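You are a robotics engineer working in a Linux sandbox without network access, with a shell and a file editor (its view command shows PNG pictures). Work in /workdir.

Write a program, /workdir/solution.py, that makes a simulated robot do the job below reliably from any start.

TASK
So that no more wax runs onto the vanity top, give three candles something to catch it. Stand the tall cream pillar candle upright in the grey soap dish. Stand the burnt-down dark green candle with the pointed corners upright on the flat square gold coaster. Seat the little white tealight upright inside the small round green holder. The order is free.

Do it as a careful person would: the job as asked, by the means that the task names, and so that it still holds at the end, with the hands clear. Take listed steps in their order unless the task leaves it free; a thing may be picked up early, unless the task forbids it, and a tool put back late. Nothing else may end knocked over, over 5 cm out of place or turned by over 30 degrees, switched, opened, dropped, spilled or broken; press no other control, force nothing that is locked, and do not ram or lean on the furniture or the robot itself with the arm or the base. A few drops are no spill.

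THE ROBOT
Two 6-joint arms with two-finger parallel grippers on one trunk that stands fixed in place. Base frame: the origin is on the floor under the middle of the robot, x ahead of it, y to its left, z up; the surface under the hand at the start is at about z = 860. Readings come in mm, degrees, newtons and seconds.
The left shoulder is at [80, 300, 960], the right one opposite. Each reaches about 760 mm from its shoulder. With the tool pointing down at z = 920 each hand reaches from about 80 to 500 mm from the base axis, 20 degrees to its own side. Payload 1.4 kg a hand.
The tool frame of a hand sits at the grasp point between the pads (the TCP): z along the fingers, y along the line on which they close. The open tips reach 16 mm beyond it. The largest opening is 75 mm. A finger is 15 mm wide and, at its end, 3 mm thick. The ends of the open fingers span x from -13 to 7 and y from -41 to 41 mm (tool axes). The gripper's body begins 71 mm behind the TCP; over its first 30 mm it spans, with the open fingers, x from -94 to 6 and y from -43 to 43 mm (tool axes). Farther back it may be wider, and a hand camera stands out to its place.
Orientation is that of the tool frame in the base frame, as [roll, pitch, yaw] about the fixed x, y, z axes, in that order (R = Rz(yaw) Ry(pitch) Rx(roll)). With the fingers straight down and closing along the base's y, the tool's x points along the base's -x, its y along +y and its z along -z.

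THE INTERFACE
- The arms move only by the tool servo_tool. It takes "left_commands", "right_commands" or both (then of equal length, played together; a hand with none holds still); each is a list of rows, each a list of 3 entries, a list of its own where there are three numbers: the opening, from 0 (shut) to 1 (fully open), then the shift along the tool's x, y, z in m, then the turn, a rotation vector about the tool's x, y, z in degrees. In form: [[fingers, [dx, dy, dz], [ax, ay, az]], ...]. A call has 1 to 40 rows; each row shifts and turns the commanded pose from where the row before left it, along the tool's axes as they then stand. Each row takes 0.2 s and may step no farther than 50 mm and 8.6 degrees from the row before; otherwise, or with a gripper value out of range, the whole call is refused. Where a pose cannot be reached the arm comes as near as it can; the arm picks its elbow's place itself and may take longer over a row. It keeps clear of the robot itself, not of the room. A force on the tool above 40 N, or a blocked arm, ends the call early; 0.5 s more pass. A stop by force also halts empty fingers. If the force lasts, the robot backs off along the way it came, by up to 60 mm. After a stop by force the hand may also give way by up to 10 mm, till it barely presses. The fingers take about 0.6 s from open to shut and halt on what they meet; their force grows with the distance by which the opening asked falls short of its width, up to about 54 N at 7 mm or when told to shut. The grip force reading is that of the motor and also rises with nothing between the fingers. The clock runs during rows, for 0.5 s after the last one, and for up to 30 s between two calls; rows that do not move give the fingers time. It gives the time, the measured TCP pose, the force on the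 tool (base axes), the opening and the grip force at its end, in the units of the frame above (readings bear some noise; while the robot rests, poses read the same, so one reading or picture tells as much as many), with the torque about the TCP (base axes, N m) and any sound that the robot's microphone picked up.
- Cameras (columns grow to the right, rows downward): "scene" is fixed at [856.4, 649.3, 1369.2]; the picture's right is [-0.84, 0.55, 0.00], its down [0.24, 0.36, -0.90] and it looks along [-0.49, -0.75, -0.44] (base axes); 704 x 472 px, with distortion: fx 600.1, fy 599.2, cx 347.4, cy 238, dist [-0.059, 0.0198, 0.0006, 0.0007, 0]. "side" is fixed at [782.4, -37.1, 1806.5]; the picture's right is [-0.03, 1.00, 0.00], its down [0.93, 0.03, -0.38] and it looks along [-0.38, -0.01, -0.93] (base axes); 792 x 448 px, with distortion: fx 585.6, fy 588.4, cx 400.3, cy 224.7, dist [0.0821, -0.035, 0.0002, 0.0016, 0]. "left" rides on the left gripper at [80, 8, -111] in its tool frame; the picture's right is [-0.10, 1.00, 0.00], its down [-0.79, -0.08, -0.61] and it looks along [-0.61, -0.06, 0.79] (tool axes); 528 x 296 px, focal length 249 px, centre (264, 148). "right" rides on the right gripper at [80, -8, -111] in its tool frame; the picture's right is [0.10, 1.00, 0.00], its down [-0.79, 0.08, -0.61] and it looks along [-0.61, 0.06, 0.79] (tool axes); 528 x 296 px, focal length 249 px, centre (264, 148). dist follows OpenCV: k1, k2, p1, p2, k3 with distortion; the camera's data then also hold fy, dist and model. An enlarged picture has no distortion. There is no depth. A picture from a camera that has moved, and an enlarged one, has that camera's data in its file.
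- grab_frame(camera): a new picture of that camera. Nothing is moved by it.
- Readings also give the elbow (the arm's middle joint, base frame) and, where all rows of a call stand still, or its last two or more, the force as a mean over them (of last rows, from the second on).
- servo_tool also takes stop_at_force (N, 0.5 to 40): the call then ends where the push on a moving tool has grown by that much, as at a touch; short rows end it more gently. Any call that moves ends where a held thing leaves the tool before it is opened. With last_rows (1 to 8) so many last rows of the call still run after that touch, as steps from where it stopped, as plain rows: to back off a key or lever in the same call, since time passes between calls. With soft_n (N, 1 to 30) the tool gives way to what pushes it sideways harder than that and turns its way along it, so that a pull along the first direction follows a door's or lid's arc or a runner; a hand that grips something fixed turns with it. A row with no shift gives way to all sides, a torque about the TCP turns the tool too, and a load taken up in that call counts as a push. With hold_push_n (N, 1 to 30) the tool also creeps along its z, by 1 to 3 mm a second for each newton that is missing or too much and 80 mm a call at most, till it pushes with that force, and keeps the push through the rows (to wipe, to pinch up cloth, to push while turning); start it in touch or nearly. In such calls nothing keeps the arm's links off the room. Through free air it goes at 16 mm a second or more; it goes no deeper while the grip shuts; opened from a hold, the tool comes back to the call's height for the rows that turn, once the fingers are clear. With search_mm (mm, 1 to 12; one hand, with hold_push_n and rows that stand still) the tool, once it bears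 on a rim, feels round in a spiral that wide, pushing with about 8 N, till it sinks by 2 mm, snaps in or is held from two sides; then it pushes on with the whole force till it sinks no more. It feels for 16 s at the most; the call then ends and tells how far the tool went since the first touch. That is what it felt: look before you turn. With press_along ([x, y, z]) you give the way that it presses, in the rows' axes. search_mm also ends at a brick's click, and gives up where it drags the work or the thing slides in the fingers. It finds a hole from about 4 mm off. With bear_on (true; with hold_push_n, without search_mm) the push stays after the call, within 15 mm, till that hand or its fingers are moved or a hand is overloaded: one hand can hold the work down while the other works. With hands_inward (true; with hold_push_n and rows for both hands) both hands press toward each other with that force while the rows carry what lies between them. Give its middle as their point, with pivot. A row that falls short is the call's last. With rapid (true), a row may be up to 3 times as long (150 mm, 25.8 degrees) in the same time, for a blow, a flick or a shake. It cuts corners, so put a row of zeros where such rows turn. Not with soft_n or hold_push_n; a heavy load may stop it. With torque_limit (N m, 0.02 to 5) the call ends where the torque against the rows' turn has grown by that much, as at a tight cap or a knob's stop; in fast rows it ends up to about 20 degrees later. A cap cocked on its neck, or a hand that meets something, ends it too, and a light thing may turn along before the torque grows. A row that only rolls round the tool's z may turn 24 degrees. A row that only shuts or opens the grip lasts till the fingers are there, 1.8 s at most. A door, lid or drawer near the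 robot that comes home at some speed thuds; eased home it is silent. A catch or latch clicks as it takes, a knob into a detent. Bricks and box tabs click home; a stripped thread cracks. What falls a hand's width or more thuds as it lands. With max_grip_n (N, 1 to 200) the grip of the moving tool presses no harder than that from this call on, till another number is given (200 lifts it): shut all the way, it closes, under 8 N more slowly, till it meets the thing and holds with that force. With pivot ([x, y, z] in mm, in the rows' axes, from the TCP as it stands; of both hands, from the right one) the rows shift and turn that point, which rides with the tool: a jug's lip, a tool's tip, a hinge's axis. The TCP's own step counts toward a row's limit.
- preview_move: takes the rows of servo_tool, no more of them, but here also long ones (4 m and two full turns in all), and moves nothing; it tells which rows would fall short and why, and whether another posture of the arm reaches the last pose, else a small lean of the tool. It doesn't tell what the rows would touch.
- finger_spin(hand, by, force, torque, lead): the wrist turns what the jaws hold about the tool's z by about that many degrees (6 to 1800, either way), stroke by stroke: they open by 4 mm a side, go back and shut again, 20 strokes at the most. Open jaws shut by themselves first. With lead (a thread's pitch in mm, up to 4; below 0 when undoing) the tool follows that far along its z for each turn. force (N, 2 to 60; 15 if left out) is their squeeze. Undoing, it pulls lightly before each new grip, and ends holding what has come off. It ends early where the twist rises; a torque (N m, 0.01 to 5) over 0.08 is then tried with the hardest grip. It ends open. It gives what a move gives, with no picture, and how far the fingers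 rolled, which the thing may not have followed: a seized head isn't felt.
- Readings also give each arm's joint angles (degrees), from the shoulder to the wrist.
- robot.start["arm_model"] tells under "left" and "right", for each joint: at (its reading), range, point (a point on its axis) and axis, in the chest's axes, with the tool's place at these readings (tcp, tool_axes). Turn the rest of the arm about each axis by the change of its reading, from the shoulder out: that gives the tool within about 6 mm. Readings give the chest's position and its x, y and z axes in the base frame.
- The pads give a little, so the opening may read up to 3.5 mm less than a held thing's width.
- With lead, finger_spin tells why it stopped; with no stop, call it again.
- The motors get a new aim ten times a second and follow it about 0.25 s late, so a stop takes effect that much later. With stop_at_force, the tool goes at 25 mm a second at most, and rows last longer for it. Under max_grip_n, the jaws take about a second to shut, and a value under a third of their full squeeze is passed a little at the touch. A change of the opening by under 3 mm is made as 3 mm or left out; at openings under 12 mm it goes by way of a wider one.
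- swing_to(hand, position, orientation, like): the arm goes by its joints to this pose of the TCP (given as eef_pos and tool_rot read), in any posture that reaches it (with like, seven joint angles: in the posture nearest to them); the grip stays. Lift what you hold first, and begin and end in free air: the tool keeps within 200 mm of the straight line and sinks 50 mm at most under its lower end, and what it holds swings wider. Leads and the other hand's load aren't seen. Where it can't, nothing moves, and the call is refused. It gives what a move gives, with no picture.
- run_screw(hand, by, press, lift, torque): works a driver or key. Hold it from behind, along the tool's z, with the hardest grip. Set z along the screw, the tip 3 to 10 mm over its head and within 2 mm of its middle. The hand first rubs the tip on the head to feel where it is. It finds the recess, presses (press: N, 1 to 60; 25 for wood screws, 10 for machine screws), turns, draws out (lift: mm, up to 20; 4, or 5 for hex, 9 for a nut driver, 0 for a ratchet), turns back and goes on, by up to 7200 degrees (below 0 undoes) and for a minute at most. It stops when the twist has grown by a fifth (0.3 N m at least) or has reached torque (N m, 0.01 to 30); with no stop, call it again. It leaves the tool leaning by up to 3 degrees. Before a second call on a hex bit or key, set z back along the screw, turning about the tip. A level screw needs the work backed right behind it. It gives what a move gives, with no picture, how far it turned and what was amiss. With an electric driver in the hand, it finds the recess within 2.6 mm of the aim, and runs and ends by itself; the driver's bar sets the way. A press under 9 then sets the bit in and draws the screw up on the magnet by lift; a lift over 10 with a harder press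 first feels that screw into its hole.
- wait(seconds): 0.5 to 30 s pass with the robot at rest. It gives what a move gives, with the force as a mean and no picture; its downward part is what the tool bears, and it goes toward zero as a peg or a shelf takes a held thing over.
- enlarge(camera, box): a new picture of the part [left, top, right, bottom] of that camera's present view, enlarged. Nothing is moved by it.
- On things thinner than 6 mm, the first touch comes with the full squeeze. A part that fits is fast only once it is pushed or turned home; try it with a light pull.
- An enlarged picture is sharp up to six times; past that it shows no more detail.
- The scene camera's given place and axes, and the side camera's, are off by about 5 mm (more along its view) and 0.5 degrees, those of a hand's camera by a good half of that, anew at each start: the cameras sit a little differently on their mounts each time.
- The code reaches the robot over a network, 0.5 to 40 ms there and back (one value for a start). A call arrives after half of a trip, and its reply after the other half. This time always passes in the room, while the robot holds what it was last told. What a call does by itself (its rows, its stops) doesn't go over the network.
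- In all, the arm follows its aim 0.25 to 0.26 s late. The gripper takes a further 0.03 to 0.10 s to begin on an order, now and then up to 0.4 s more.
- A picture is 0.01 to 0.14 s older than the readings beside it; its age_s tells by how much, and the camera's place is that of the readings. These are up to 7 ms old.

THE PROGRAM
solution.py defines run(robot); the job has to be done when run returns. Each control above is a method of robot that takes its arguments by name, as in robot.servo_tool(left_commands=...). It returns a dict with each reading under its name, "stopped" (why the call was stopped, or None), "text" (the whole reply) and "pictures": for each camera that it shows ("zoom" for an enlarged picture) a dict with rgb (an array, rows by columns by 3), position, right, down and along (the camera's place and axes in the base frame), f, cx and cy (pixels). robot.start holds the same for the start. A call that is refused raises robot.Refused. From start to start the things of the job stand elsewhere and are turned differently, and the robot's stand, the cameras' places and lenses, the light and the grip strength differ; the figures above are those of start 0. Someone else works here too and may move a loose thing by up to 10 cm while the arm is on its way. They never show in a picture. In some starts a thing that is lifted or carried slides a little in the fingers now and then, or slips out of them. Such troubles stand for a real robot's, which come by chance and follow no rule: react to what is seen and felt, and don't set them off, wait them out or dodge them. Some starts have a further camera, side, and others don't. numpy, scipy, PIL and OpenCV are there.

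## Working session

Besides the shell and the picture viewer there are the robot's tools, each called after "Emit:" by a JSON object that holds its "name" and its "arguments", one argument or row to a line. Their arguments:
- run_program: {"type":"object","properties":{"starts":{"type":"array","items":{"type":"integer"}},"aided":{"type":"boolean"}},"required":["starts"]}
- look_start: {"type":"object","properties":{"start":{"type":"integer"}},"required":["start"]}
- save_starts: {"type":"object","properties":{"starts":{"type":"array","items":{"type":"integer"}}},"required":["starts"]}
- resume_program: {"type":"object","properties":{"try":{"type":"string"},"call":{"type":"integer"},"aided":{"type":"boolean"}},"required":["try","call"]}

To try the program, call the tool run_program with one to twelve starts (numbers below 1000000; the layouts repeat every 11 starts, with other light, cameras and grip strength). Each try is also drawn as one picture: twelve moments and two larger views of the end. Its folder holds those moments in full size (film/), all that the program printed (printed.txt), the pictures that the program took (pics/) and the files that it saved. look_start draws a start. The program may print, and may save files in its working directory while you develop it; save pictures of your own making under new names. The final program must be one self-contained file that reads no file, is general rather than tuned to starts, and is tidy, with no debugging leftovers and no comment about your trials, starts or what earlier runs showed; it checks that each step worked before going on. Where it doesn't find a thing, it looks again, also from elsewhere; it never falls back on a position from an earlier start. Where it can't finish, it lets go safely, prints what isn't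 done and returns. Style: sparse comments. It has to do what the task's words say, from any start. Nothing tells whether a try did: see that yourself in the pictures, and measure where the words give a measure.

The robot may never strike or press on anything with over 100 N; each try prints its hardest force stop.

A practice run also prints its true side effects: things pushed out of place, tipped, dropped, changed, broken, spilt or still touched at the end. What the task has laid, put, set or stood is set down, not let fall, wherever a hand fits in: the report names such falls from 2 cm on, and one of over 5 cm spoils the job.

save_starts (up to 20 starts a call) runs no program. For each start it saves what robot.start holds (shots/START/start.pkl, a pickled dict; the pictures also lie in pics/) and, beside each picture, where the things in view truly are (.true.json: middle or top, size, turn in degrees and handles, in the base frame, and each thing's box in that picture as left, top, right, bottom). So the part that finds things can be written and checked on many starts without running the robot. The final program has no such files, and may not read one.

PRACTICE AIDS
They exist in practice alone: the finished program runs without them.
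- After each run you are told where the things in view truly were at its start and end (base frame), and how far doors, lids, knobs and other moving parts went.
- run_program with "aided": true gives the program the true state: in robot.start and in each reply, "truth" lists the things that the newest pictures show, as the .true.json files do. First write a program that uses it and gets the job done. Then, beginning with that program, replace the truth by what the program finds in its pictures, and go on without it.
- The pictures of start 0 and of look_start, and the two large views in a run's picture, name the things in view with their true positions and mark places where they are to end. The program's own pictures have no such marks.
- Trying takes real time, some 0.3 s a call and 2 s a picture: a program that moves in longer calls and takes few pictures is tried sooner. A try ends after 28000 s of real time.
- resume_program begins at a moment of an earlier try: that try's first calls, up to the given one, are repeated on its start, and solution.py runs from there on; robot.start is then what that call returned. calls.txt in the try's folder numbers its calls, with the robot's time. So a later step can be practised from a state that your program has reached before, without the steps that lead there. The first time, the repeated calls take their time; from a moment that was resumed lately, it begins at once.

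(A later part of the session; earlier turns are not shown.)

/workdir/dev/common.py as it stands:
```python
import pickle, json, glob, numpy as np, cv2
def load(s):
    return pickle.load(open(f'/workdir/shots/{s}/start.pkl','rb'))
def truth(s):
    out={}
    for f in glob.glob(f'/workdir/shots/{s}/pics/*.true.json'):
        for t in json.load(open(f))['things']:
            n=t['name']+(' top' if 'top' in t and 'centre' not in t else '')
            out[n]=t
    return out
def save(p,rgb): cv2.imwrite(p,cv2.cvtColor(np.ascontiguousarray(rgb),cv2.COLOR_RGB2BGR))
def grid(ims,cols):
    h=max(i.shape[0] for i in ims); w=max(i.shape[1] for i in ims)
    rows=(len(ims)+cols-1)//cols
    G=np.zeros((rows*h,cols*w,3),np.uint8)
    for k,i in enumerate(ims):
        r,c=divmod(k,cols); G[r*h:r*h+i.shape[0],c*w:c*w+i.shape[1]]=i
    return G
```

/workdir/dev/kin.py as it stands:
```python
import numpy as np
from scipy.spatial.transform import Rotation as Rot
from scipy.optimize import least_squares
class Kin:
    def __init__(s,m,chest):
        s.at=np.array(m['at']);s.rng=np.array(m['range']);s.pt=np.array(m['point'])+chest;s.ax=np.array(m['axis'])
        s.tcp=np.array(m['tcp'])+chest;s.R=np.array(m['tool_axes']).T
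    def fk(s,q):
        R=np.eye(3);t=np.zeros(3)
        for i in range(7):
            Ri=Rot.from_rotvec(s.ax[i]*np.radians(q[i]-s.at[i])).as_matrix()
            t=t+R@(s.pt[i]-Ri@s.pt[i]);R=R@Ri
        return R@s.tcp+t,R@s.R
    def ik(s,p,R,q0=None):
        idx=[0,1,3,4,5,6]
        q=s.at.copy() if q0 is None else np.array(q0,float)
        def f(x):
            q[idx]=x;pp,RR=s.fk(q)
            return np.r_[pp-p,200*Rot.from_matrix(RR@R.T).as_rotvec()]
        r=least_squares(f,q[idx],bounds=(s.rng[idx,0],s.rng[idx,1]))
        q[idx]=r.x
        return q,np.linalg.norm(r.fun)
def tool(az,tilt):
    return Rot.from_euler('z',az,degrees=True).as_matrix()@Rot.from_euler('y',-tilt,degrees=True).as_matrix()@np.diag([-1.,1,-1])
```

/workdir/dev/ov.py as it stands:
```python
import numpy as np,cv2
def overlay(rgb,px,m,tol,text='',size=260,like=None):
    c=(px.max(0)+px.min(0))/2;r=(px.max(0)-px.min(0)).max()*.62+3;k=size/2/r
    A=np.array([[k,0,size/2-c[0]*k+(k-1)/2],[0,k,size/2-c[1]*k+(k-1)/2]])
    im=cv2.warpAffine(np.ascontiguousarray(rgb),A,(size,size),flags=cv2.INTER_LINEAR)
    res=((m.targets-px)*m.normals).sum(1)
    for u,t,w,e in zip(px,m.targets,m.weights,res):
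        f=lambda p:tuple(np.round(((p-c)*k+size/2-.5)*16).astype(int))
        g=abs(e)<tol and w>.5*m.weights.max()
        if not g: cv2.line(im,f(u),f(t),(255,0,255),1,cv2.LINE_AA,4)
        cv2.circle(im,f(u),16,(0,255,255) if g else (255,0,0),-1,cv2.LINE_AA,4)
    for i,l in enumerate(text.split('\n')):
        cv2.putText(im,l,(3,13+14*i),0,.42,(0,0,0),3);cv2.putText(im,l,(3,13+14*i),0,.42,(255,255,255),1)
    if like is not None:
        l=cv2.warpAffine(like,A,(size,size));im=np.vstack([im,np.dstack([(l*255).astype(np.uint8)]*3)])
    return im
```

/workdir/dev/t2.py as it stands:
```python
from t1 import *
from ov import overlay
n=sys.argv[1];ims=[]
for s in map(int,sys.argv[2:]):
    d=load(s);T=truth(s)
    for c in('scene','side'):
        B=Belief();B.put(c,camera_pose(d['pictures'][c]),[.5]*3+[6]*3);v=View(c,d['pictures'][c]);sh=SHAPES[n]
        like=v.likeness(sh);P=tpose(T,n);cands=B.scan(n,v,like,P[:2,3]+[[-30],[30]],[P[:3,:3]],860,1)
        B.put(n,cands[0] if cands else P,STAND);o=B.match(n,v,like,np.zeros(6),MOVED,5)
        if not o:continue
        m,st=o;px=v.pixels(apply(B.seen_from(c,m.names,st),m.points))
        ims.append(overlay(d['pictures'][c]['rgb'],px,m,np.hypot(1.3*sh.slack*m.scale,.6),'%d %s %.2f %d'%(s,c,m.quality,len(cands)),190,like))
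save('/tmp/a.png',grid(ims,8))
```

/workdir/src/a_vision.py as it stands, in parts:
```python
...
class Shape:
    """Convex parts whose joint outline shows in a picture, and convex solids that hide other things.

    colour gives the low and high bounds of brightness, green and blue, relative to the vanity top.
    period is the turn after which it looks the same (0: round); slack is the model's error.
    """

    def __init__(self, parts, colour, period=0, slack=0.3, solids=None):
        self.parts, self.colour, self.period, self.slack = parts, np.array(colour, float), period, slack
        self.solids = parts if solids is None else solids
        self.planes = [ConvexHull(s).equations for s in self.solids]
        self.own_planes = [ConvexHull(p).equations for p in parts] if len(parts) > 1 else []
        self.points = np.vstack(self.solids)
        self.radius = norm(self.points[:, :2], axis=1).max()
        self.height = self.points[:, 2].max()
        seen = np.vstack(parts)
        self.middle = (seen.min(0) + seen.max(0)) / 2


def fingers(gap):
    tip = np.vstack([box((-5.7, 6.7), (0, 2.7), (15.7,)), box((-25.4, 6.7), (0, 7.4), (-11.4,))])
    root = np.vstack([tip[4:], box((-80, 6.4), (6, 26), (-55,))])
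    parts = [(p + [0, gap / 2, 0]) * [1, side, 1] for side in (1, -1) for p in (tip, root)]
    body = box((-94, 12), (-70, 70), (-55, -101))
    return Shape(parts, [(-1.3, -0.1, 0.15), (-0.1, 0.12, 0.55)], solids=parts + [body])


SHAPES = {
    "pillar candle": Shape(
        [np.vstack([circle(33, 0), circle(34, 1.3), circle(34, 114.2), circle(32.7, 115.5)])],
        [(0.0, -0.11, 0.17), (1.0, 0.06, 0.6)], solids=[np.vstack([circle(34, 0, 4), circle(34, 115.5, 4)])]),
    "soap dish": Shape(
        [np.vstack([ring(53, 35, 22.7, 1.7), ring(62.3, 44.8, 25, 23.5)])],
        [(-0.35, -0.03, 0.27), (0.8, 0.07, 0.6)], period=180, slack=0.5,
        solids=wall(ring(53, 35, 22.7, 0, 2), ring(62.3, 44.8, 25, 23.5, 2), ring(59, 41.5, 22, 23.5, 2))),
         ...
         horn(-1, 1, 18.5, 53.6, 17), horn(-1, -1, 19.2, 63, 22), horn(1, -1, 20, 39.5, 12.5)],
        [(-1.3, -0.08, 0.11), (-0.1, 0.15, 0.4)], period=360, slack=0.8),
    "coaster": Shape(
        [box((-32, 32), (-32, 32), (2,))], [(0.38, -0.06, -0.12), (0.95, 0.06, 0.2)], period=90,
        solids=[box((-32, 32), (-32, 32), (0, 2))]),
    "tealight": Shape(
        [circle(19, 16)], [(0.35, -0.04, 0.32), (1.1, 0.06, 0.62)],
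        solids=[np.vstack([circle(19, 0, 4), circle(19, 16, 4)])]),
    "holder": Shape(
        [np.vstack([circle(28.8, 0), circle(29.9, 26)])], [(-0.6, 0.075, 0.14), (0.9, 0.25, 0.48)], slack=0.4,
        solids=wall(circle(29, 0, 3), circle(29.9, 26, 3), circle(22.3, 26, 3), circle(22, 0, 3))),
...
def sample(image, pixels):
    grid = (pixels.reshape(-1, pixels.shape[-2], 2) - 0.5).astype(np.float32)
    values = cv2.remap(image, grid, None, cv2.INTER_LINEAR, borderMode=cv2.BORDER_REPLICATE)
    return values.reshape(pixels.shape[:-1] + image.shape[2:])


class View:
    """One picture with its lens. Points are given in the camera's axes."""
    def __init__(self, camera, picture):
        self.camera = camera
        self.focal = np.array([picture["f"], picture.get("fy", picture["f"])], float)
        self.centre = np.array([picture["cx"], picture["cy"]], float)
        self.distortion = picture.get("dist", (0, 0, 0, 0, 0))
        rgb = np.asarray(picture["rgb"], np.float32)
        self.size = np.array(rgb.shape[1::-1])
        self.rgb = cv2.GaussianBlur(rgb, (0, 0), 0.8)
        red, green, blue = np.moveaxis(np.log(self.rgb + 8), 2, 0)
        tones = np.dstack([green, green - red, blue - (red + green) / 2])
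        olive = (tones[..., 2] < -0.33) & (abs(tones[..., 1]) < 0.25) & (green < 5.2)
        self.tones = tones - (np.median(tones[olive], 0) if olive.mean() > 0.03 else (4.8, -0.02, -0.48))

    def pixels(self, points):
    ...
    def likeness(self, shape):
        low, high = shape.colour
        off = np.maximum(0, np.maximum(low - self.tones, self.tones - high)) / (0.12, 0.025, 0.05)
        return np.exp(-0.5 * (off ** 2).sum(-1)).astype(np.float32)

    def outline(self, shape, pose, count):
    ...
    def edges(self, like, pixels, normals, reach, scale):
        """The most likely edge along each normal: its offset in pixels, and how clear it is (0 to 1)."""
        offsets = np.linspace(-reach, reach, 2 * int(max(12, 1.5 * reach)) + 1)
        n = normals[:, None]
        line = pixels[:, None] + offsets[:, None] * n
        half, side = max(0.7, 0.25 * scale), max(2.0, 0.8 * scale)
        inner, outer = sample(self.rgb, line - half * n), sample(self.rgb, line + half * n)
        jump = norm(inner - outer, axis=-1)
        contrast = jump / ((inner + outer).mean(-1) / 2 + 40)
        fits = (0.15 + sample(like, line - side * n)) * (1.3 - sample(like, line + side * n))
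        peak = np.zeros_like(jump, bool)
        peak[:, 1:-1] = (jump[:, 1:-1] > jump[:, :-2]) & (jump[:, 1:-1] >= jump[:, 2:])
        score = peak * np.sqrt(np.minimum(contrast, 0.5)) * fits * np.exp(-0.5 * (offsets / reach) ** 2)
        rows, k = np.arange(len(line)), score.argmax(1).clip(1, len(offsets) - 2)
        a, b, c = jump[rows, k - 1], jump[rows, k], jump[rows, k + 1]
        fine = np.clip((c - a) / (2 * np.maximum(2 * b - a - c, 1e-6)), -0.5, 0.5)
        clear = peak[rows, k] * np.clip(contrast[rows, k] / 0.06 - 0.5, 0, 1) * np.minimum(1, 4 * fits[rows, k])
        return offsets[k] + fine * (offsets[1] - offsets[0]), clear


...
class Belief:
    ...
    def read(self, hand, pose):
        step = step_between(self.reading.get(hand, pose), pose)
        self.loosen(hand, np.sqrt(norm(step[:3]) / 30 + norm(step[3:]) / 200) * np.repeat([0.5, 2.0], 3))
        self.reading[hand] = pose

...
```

View /tmp/a.png

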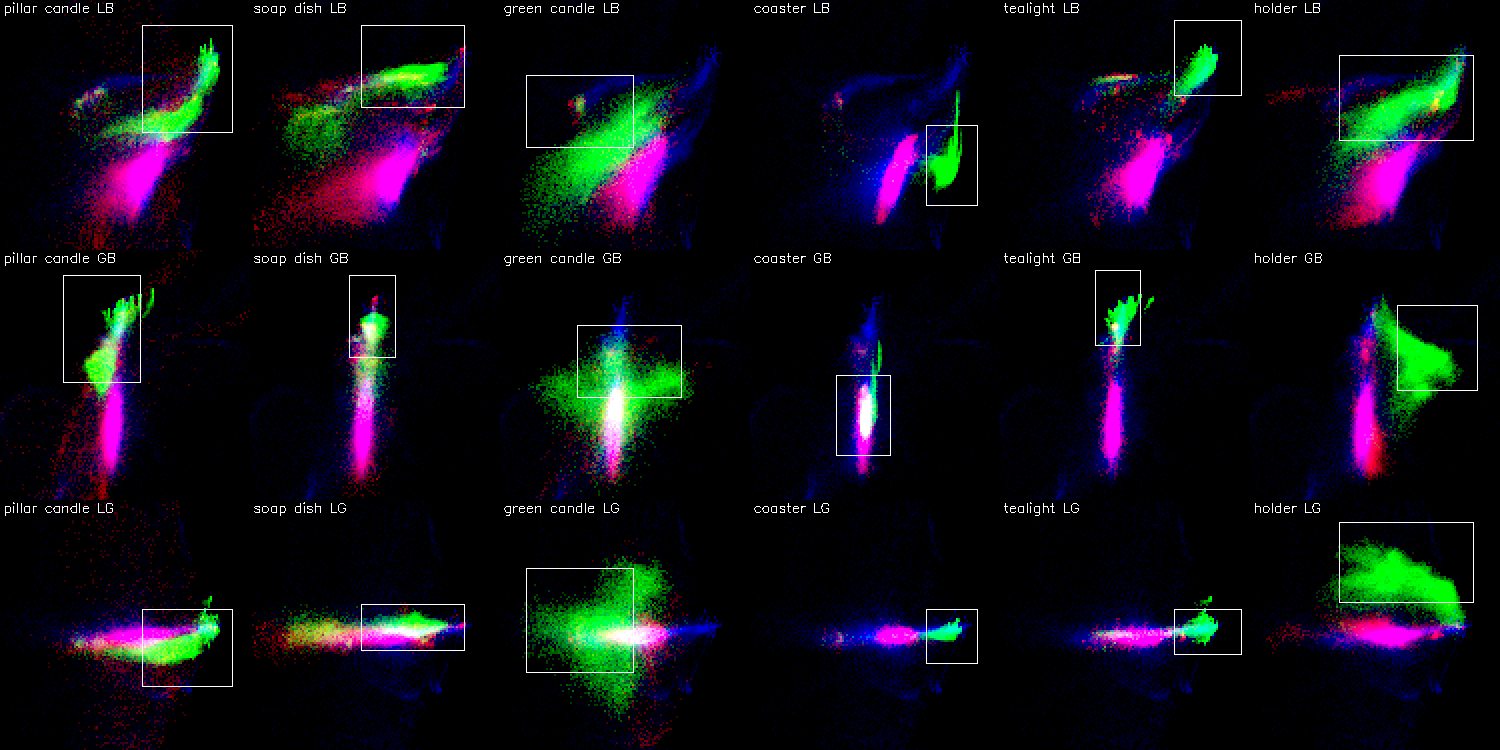

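```bash
cd /workdir/dev; cat > lab3.py <<'E'
from t1 import *
from scipy.optimize import minimize
S=pickle.load(open('lab.pkl','rb'));rng=np.random.default_rng(0)
F=[]
m=np.zeros((296,528),np.uint8);cv2.fillPoly(m,[np.array([[194,140],[194,215],[130,215]]),np.array([[338,135],[338,215],[400,205]])],1)
pics=[load(s)['pictures']['left'] for s in range(20)]
for s in (2,8,17):
    pics+=[e['pic'] for e in pickle.load(open(f'../runs/004_start{s}/log.pkl','rb')) if e['kind']=='pic' and e['cam']=='left'][::2]
for p in pics:
    t=View('x',p).tones[m>0];F.append(t[rng.integers(len(t),size=300)])
S['fingers']=np.vstack(F);S['near fingers']=S['bg'];print(np.percentile(S['fingers'],[2,20,50,80,98],axis=0))
def poly(X):
    X=X*[1,10,5];return np.stack([np.ones(len(X))]+[X[:,i] for i in range(3)]+[X[:,i]*X[:,j] for i in range(3) for j in range(i,3)],1)
def pick(X,n): return X[rng.integers(len(X),size=n)]+rng.normal(size=(n,3))*[.08,.012,.025]
ims=[];W={}
for n in list(SHAPES)+['fingers']:
    P=pick(S[n],30000);near=S['near '+n]
    if n!='fingers': near=near[~((near[:,2]>.2)&(near[:,0]<0))]
    others=np.vstack([S[k] for k in SHAPES if k!=n])
    N=np.vstack([pick(near,18000),pick(S['bg'],9000),rng.uniform([-2,-.5,-.6],[1.4,.5,1],(6000,3)),pick(others,3000)])
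    X=poly(np.vstack([P,N]));y=np.r_[np.ones(len(P)),-np.ones(len(N))]
    def f(w):
        z=y*(X@w);return np.logaddexp(0,-z).mean()+2e-5*w@w,-(X.T@(y/(1+np.exp(np.clip(z,-50,50)))))/len(y)+4e-5*w
    w=minimize(f,np.zeros(10),jac=True,method='BFGS').x.round(1);W[n]=w
    sg=lambda A:1/(1+np.exp(-np.clip(poly(A)@w,-30,30)))
    Q=np.zeros((3,3));Q[np.triu_indices(3)]=w[4:]
    print(n.ljust(14),tuple(float(a) for a in w),'pos %.2f near %.2f bg %.2f'%(sg(S[n]).mean(),sg(S['near '+n]).mean(),sg(S['bg']).mean()),np.linalg.eigvalsh(Q+Q.T))
E
python lab3.py
```

```text
[[-0.93 -0.03  0.21]
 [-0.8  -0.01  0.26]
 [-0.68 -0.    0.29]
 [-0.55  0.01  0.32]
 [-0.35  0.02  0.35]]
pillar candle  (-7.3, 0.9, -12.3, 11.4, -0.6, 1.4, 1.7, -5.1, 5.5, -3.8) pos 0.90 near 0.07 bg 0.06 [-14.55  -4.65   0.2 ]
soap dish      (-8.4, -9.9, 2.1, 11.5, -4.3, 0.1, 3.7, -8.6, 1.3, -2.7) pos 0.95 near 0.08 bg 0.06 [-17.35 -10.97  -2.88]
green candle   (-5.2, -20.6, 2.1, 11.0, -11.4, 2.4, 10.7, -0.5, -1.2, -4.2) pos 0.90 near 0.07 bg 0.08 [-28.76  -2.71  -0.74]
coaster        (-5.2, 17.2, 0.8, -0.4, 0.0, 1.2, 0.7, -11.0, 3.4, -3.5) pos 0.98 near 0.02 bg 0.03 [-22.78  -6.4    0.18]
tealight       (-10.8, -1.0, -0.3, 10.4, 0.7, 2.4, 1.8, -6.0, 0.6, -2.3) pos 0.96 near 0.02 bg 0.03 [-12.43  -5.1    2.33]
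holder         (-8.2, -2.8, 13.4, 7.2, -4.7, -2.7, 5.6, -5.4, 0.9, -3.3) pos 0.98 near 0.00 bg 0.01 [-15.37  -9.31  -2.12]
fingers        (-7.7, -9.5, -0.8, 9.9, -5.5, -0.6, -0.8, -5.2, -0.8, -3.4) pos 0.97 near 0.03 bg 0.03 [-11.62 -10.05  -6.53]
```

```bash
cd /workdir/src; python - <<'E'
s=open('a_vision.py').read()
def rep(a,b):
    global s
    assert s.count(a)==1,(s.count(a),a)
    s=s.replace(a,b)
rep('''    colour gives the low and high bounds of brightness, green and blue, relative to the vanity top.
''','''    colour gives the log-odds that a pixel is this thing's, as a quadratic in the picture's tones.
''')
rep("[(-1.3, -0.1, 0.15), (-0.1, 0.12, 0.55)]","(-7.7, -9.5, -0.8, 9.9, -5.5, -0.6, -0.8, -5.2, -0.8, -3.4)")
rep("[(0.0, -0.11, 0.17), (1.0, 0.06, 0.6)], ","(-7.3, 0.9, -12.3, 11.4, -0.6, 1.4, 1.7, -5.1, 5.5, -3.6),\n        ")
rep("[(-0.35, -0.03, 0.27), (0.8, 0.07, 0.6)]","(-8.4, -9.9, 2.1, 11.5, -4.3, 0.1, 3.7, -8.6, 1.3, -2.7)")
rep("[(-1.3, -0.08, 0.11), (-0.1, 0.15, 0.4)]","(-5.2, -20.6, 2.1, 11.0, -11.4, 2.4, 10.7, -0.5, -1.2, -4.2)")
rep(" [(0.38, -0.06, -0.12), (0.95, 0.06, 0.2)]","\n        (-5.2, 17.2, 0.8, -0.4, 0.0, 1.2, 0.7, -11.0, 3.4, -3.5)")
rep(" [(0.35, -0.04, 0.32), (1.1, 0.06, 0.62)]","\n        (-10.8, -1.0, -0.3, 10.4, 0.7, 2.4, 1.8, -6.0, 0.6, -2.3)")
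rep(" [(-0.6, 0.075, 0.14), (0.9, 0.25, 0.48)]","\n        (-8.2, -2.8, 13.4, 7.2, -4.7, -2.7, 5.6, -5.4, 0.9, -3.3)")
rep("self.parts, self.colour, self.period, self.slack = parts, np.array(colour, float), period, slack","self.parts, self.colour, self.period, self.slack = parts, colour, period, slack")
rep('''        self.tones = tones - (np.median(tones[olive], 0) if olive.mean() > 0.03 else (4.8, -0.02, -0.48))
''','''        # Tones are brightness, greenness and blueness against the top's; clipped white has no cast.
        self.tones = tones - (np.median(tones[olive], 0) if olive.mean() > 0.03 else (4.8, -0.02, -0.48))
        self.tones[self.rgb.min(2) > 240] = 0.7, 0.02, 0.46
''')
rep('''        low, high = shape.colour
        off = np.maximum(0, np.maximum(low - self.tones, self.tones - high)) / (0.12, 0.025, 0.05)
        return np.exp(-0.5 * (off ** 2).sum(-1)).astype(np.float32)
''','''        terms = itertools.combinations_with_replacement([1, *np.moveaxis(self.tones * (1, 10, 5), 2, 0)], 2)
        odds = sum(weight * a * b for weight, (a, b) in zip(shape.colour, terms))
        return (0.5 + 0.5 * np.tanh(odds / 2)).astype(np.float32)
''')
rep('''        fits = (0.15 + sample(like, line - side * n)) * (1.3 - sample(like, line + side * n))
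''','''        fits = (0.1 + sample(like, line - side * n)) * (1.15 - sample(like, line + side * n))
''')
rep("np.minimum(1, 4 * fits[rows, k])","np.minimum(1, 7 * fits[rows, k])")
open('a_vision.py','w').write(s)
E
cd ../dev; (timeout 550 python -u t1.py $(seq 0 2 19) > /tmp/o1 &  timeout 550 python -u t1.py $(seq 1 2 19) > /tmp/o2; wait); sort -n /tmp/o1 /tmp/o2;  python t2.py 'green candle' 0 1 2 3 4 5 6 7
```

```text
 0 sc pill *98 25 13          soap *91 25 *24y 37     gree *61 *49y *46y *46y coas *95 *93            teal *100 27 32 36      hold *68 20 28           3.4s
 0 si pill *98 35 35 29       soap *100 *40y *39y *47ygree *54y *52y *52 *46y coas *100 *100 40 31    teal *62 25 25 22       hold *68 18 12           4.4s
 1 sc pill *96 *59 *35 17     soap *93 41 20 *31y     gree *58 *38y 44 34     coas *94 *93 46 48      teal *77 33 33          hold *93 11 21           3.5s
 1 si pill *97 44 33 26       soap 40 48 36 43        gree *32y *54y *38y *52ycoas *98 *98 22 22      teal *100 38 16 22      hold *88 22 24 19        4.4s
 2 sc pill *96 33 20          soap *64 46 35 *40y     gree *81 *54y *54y *49y coas *100 *100 22 54    teal *100 52 25 37      hold *86 41 19           4.1s
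 2 si pill *100 23 36 27      soap *69 23 22 20       gree *47 *45y *45y *47y coas *100 *100 33 41    teal *100 32 38 23      hold *77 38 33           5.1s
 3 sc pill *98 32 19 40       soap *88 *28y *25y 32   gree 40 28 33 39        coas *75 *58y *38 *34y  teal *100 37 31         hold *74 10 31 17        4.7s
 3 si pill *100 30 44 22      soap 26 33 27 22        gree *58y *60 *59y *64y coas *100 *100 29 24    teal *100 58 31 30      hold *72 18 20           2.5s
 4 sc pill *100 *6 28         soap *93 *31y *35y *24y gree *85 *56y *61y *61y coas *94 *94 *33 *22y   teal *98 31 26 23       hold *80 17 30 32        3.3s
 4 si pill *100 44 33 27      soap *100 *26y *26y *38ygree *51y *57 *54y *46y coas *100 *100 20 22    teal *100 40 21 23      hold *66 19 25 16        3.0s
 5 sc pill *100 *32 22 26     soap *88 *85 *28y 45    gree *45y *43y *36y 28  coas *77 *78 *37 *39    teal *100 36 30 38      hold *85 24 24           4.2s
 5 si pill *100 36 36         soap *85 *82 28 24      gree *56y *53y *53y *59 coas *100 *100 26 19    teal *100 39 32 23      hold *63 50 27 27        3.7s
 6 sc pill *100 21 40 8       soap *89 *45y *16y *35y gree *49y *54y *33y *43ycoas *94 *93 *47y *55   teal *100 35 27 41      hold *84 12 29           5.1s
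 6 si pill *100 54 30 23      soap *100 *24y 40 29    gree *40y *41y *41 *45y coas *100 *100 19 35    teal *100 6 35 48       hold *65 21              3.2s
 7 sc pill *100 *8 25 23      soap *73 *34y *39y 33   gree *82 *55y *57y *49y coas *88 *89 36 19      teal *100 36 30 22      hold *78 29 23 35        4.0s
 7 si pill *100 29 28 23      soap 39 39 35 34        gree *54y *45y *48 *39y coas *100 *100 28 24    teal *100 71 37 31      hold *72 35 26 10        4.4s
 8 sc pill *100 *54 *30 22    soap *92 *28y *30y *32y gree *61 *46y *40y *37y coas *97 *98 30 26      teal *87 51 49 33       hold *92 41 31           5.4s
 8 si pill *96 31 16 22       soap *44 23 31 21       gree *47y *52 *43y *44y coas *100 *100 26 27    teal *100 50 45 30      hold *86 30 41 50        4.5s
 9 sc pill *100 41 27 40      soap *88 *33y *28y *49y gree *75 *53y *59y *54y coas *94 *93 22 *28y    teal *100 27 32         hold 82 22 17 16         6.0s
 9 si pill *100 33 30 16      soap *100 37 38 *27y    gree *59y *60y *58y *59 coas *100 *100 31 25    teal *100 29 30 18      hold *81 13 14 19        4.3s
10 sc pill *97 *4 34 27       soap *92 *30y *32y *31y gree *85 *58y *41y *50y coas *85 *84 *26y 51    teal *63 37 48 31       hold 43 23 25 29         3.8s
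10 si pill *100 43 28 33      soap *100 *35y 54 24    gree *56y *41y *47y *46ycoas *100 *100 35 35    teal *100 16 27 20      hold *72 35 23 34        3.5s
11 sc pill *88 10 40 25       soap *56 *42y *36y 55   gree *74 *51y *52y *45y coas *100 *100 59 40    teal *100 51 46 34      hold *80 22 20           3.5s
11 si pill *100 37 17 33      soap 30 31 22 36        gree *60y *61 *60y *65y coas *100 *100 30 20    teal 26 28 30 36        hold *93 14              4.1s
12 sc pill *92 *4 *12 22      soap *80 *24y 36 *35y   gree *76 *57y *64y *60y coas *98 *98 *42 *48    teal *60 55 28 43       hold *94 22 6            3.5s
12 si pill *100 31 29 31      soap *79 38 31 24       gree *43y *41 *37y *44y coas *100 *100 25 22    teal *100 37 24 32      hold *100 19             3.8s
13 sc pill *100 24 19         soap *92 37 *28y 30     gree 29 28 17 31        coas *93 *93 *51 36     teal *100 26 26 45      hold *89 27 13           4.0s
13 si pill *98 66 30 33       soap *61 47 43 36       gree *34y *32y *53y *46ycoas *100 *100 51 18    teal *100 31 35 52      hold *91 13 19 20        3.9s
14 sc pill *100 *32 3         soap *92 *27y 36 33     gree 32 37 *52y 34      coas *90 *89 *57y *50   teal *93 28 30          hold *79 22 32           3.6s
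14 si pill *100 35 40 41      soap *68 22 *22y *41y   gree *51y *44 *40y *44y coas *100 *100 20 22    teal *100 32 32 25      hold *100 9 18           3.6s
15 sc pill *100 15 36 40      soap *89 35 22 *33y     gree *83 *78y *73y *61y coas *98 *97 34         teal *100 28 32 36      hold *93 9 24 52         3.6s
15 si pill *98 30 35 30       soap *100 47 48 29      gree *59y *56y *56y *54 coas *100 *100 15 19    teal *100 40 20 21      hold *73 19 37 30        4.2s
16 sc pill *100 *3 35 30      soap *89 *89 24 *26y    gree *71 *42y *39y *29y coas *93 *93 35 39      teal *100 27 25 48      hold *84 13 21           3.5s
16 si pill *100 31 29 28      soap *76 *76 29 28      gree *52y *49 *53y *47y coas *100 *100 30 23    teal *100 21 33 23      hold *95 62 27 35        4.0s
17 sc pill *100 32 15 14      soap *91 *41y *29y 34   gree *56 *48y *35y 43   coas *94 *93 *49 *44    teal *100 33 26 24      hold *97 9 21 23         3.5s
17 si pill *98 41 29 30       soap *100 *45y 28 *39y  gree *53y *50 *35y *61y coas *98 *98 39 22      teal *100 28 15 48      hold *67 26 29 15        4.0s
18 sc pill *100 31 37         soap *90 36 22 23       gree 52 *40y 46 45      coas *98 *100 *20y *35  teal *100 40 30 31      hold *87 27 35 10        4.6s
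18 si pill *100 53 36         soap *85 *45y 38 49     gree *40y *42y *43y *42ycoas *100 *100 *37 *38  teal *100 25 40 34      hold *66 16 10 18        3.7s
19 sc pill *100 *43 33 26     soap *92 *38y *28y 33   gree *52y *39y *35y *35ycoas *93 *94 *50y *54   teal *85 33 43 27       hold *98 37 36           4.8s
19 si pill *90 35 22 15       soap 26 17 17 18        gree *46y *50 *50y *44y coas *100 *100 18 19    teal *100 42 42 29      hold *73 34 21           5.2s
```

View /tmp/a.png

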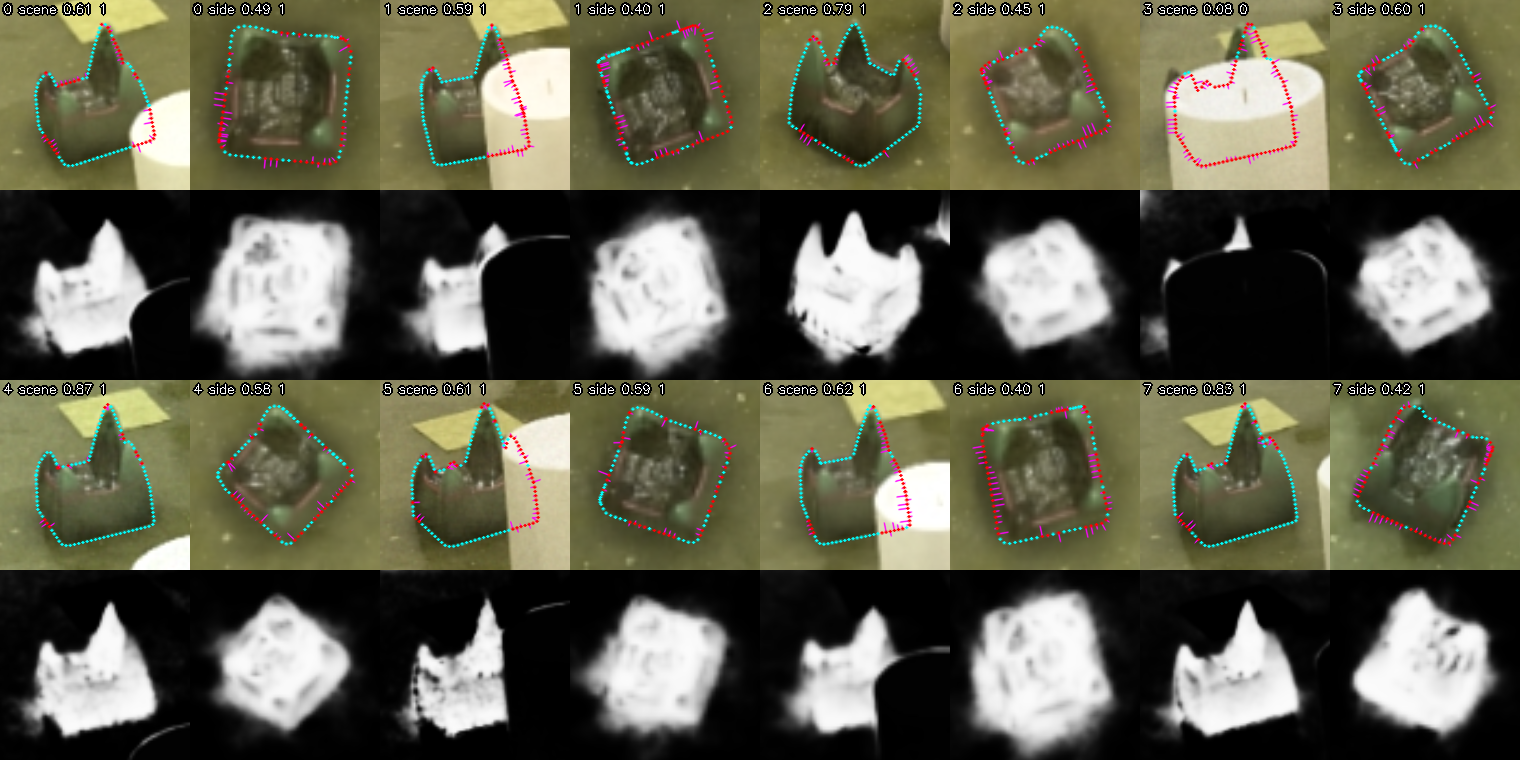

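```bash
cd /workdir/dev; python - <<'E'
from common import *
from kin import *
np.set_printoptions(precision=1,suppress=True,linewidth=200)
d=load(0)
for h in('left','right'):
    m=d['arm_model'][h];print(h,{k:(np.array(v).tolist()) for k,v in m.items()})
print([k for k in d],d['text'][:1500])
K=Kin(d['arm_model']['left'],np.array([0,0,960.]))
for r in(300,350,450,600):
  for t in (10,30,50):
    for az in(0,30):
      q,e=K.ik(np.array([60+r,300,940.]),tool(az,t));print(r,t,az,q,round(e,1))
E
```

```text
left {'at': [0.28, 26.64, 0.0, 93.04, 60.1, 90.43, -0.2], 'range': [[-148.0, 173.0], [-88.0, 118.0], [0.0, 0.0], [2.0, 175.0], [-88.0, 88.0], [2.0, 178.0], [-118.0, 118.0]], 'point': [[60.0, 300.0, -40.9], [80.0, 299.9, 0.0], [80.0, 299.9, 0.0], [198.4, 299.3, 236.0], [440.9, 298.1, 166.8], [480.7, 298.0, 93.0], [441.4, 298.4, 57.5]], 'axis': [[0.0, 0.0, -1.0], [0.0049, 1.0, 0.0], [0.0, 0.0, 0.0], [0.0049, 1.0, 0.0], [0.0049, 1.0, 0.0], [1.0, -0.0049, 0.004], [-0.004, -0.0075, 1.0]], 'slides': [False, False, False, False, False, False, False], 'tcp': [397.9, 299.8, -73.6], 'tool_axes': [[-1.0, 0.0083, -0.0039], [0.0083, 0.9999, 0.0075], [0.004, 0.0075, -1.0]]}
right {'at': [-0.3, 26.72, 0.0, 93.22, 59.84, 90.32, -0.23], 'range': [[-148.0, 173.0], [-88.0, 118.0], [0.0, 0.0], [2.0, 175.0], [-88.0, 88.0], [2.0, 178.0], [-118.0, 118.0]], 'point': [[60.0, -300.0, -40.9], [80.0, -300.1, 0.0], [80.0, -300.1, 0.0], [198.7, -300.7, 235.8], [441.0, -301.9, 165.5], [480.7, -302.2, 91.7], [441.4, -302.2, 56.2]], 'axis': [[0.0, 0.0, 1.0], [0.0052, 1.0, 0.0], [0.0, 0.0, 0.0], [0.0052, 1.0, 0.0], [0.0052, 1.0, 0.0], [-1.0, 0.0052, -0.004], [0.0039, -0.0055, -1.0]], 'slides': [False, False, False, False, False, False, False], 'tcp': [397.9, -302.8, -74.9], 'tool_axes': [[-1.0, 0.0011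, -0.004], [0.0011, 1.0, -0.0055], [0.0039, -0.0055, -1.0]]}
['stopped', 'text', 'clock', 'left_eef_pos', 'left_tool_rot', 'left_contact_force', 'left_ft_torque', 'left_finger_gap', 'left_finger_force', 'left_joint angles', 'left_elbow', 'right_eef_pos', 'right_tool_rot', 'right_contact_force', 'right_ft_torque', 'right_finger_gap', 'right_finger_force', 'right_joint angles', 'right_elbow', 'chest position', 'chest axes', 'pictures', 'arm_model'] clock: 0.0
left_eef_pos: [398.1, 299.8, 886.4]
left_tool_rot: [179.6, 0.2, 179.5]
left_contact_force: [-0.9, 1.1, 0.3]
left_ft_torque: [-0.01, -0.01, 0.0]
left_finger_gap: 75.0
left_finger_force: 0.1
left_joint angles: [0.3, 26.6, 0.0, 93.0, 60.1, 90.4, -0.2]
left_elbow: [198.0, 298.9, 1196.1]
right_eef_pos: [398.2, -302.8, 885.1]
right_tool_rot: [-179.7, 0.2, 179.9]
right_contact_force: [-0.5, 0.3, 0.0]
right_ft_torque: [-0.02, -0.01, -0.01]
right_finger_gap: 75.0
right_finger_force: 0.1
right_joint angles: [-0.3, 26.7, 0.0, 93.2, 59.8, 90.3, -0.2]
right_elbow: [199.0, -301.2, 1196.1]
chest position: [-0.0, 0.1, 960.0]
chest axes: [[1.0, 0.0, 0.0], [0.0, 1.0, 0.0], [0.0, 0.0, 1.0]]
300 10 0 [  0.    7.    0.  105.4  57.6  90.    0. ] 0.0
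300 10 30 [ -1.3   6.9   0.  105.4  58.9  94.8  28.3] 0.0
300 30 0 [  0.  -10.8   0.  125.8  35.   90.    0. ] 0.0
300 30 30 [  4.9  -8.1   0.  122.9  39.8 106.6  31.2] 0.0
300 50 0 [  0.  -26.7   0.  146.1  10.7  90.    0. ] 0.0
300 50 30 [ 13.  -20.1   0.  140.3  18.7 121.5  31. ] 0.0
350 10 0 [ 0.  17.8  0.  92.1 60.1 90.   0. ] 0.0
350 10 30 [-1.1 17.8  0.  92.1 61.3 94.8 28.5] 0.0
350 30 0 [  0.    0.3   0.  115.8  33.9  90.    0. ] 0.0
350 30 30 [  4.1   2.8   0.  112.6  39.  106.3  30.4] 0.0
350 50 0 [  0.  -13.6   0.  137.9   5.7  90.    0. ] 0.0
350 50 30 [ 10.6  -8.3   0.  131.9  14.2 119.9  28.9] 0.0
450 10 0 [ 0.  43.4  0.  52.9 73.6 90.   0. ] 0.0
450 10 30 [-0.9 43.3  0.  53.  74.9 94.8 28.7] 0.0
450 30 0 [ 0.  21.8  0.  89.9 38.3 90.   0. ] 0.0
450 30 30 [  3.1  24.3   0.   85.8  44.1 105.9  29.5] 0.0
450 50 0 [  0.    8.7   0.  116.7   4.6  90.    0. ] 0.0
450 50 30 [  7.8  12.8   0.  110.1  13.7 118.   26.5] 0.0
600 10 0 [ 0.  67.3  0.  13.8 73.6 90.  -0. ] 69.3
600 10 30 [-0.8 67.3  0.  13.8 74.9 94.8 29. ] 69.1
600 30 0 [ 0.  67.1  0.  13.8 65.8 90.   0. ] 15.3
600 30 30 [  2.3  67.2   0.   13.8  67.9 105.3  27.8] 22.3
600 50 0 [ 0.  41.2  0.  69.5 19.3 90.  -0. ] 0.0
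600 50 30 [  5.5  46.9   0.   58.3  30.6 116.4  24.6] 0.0
```

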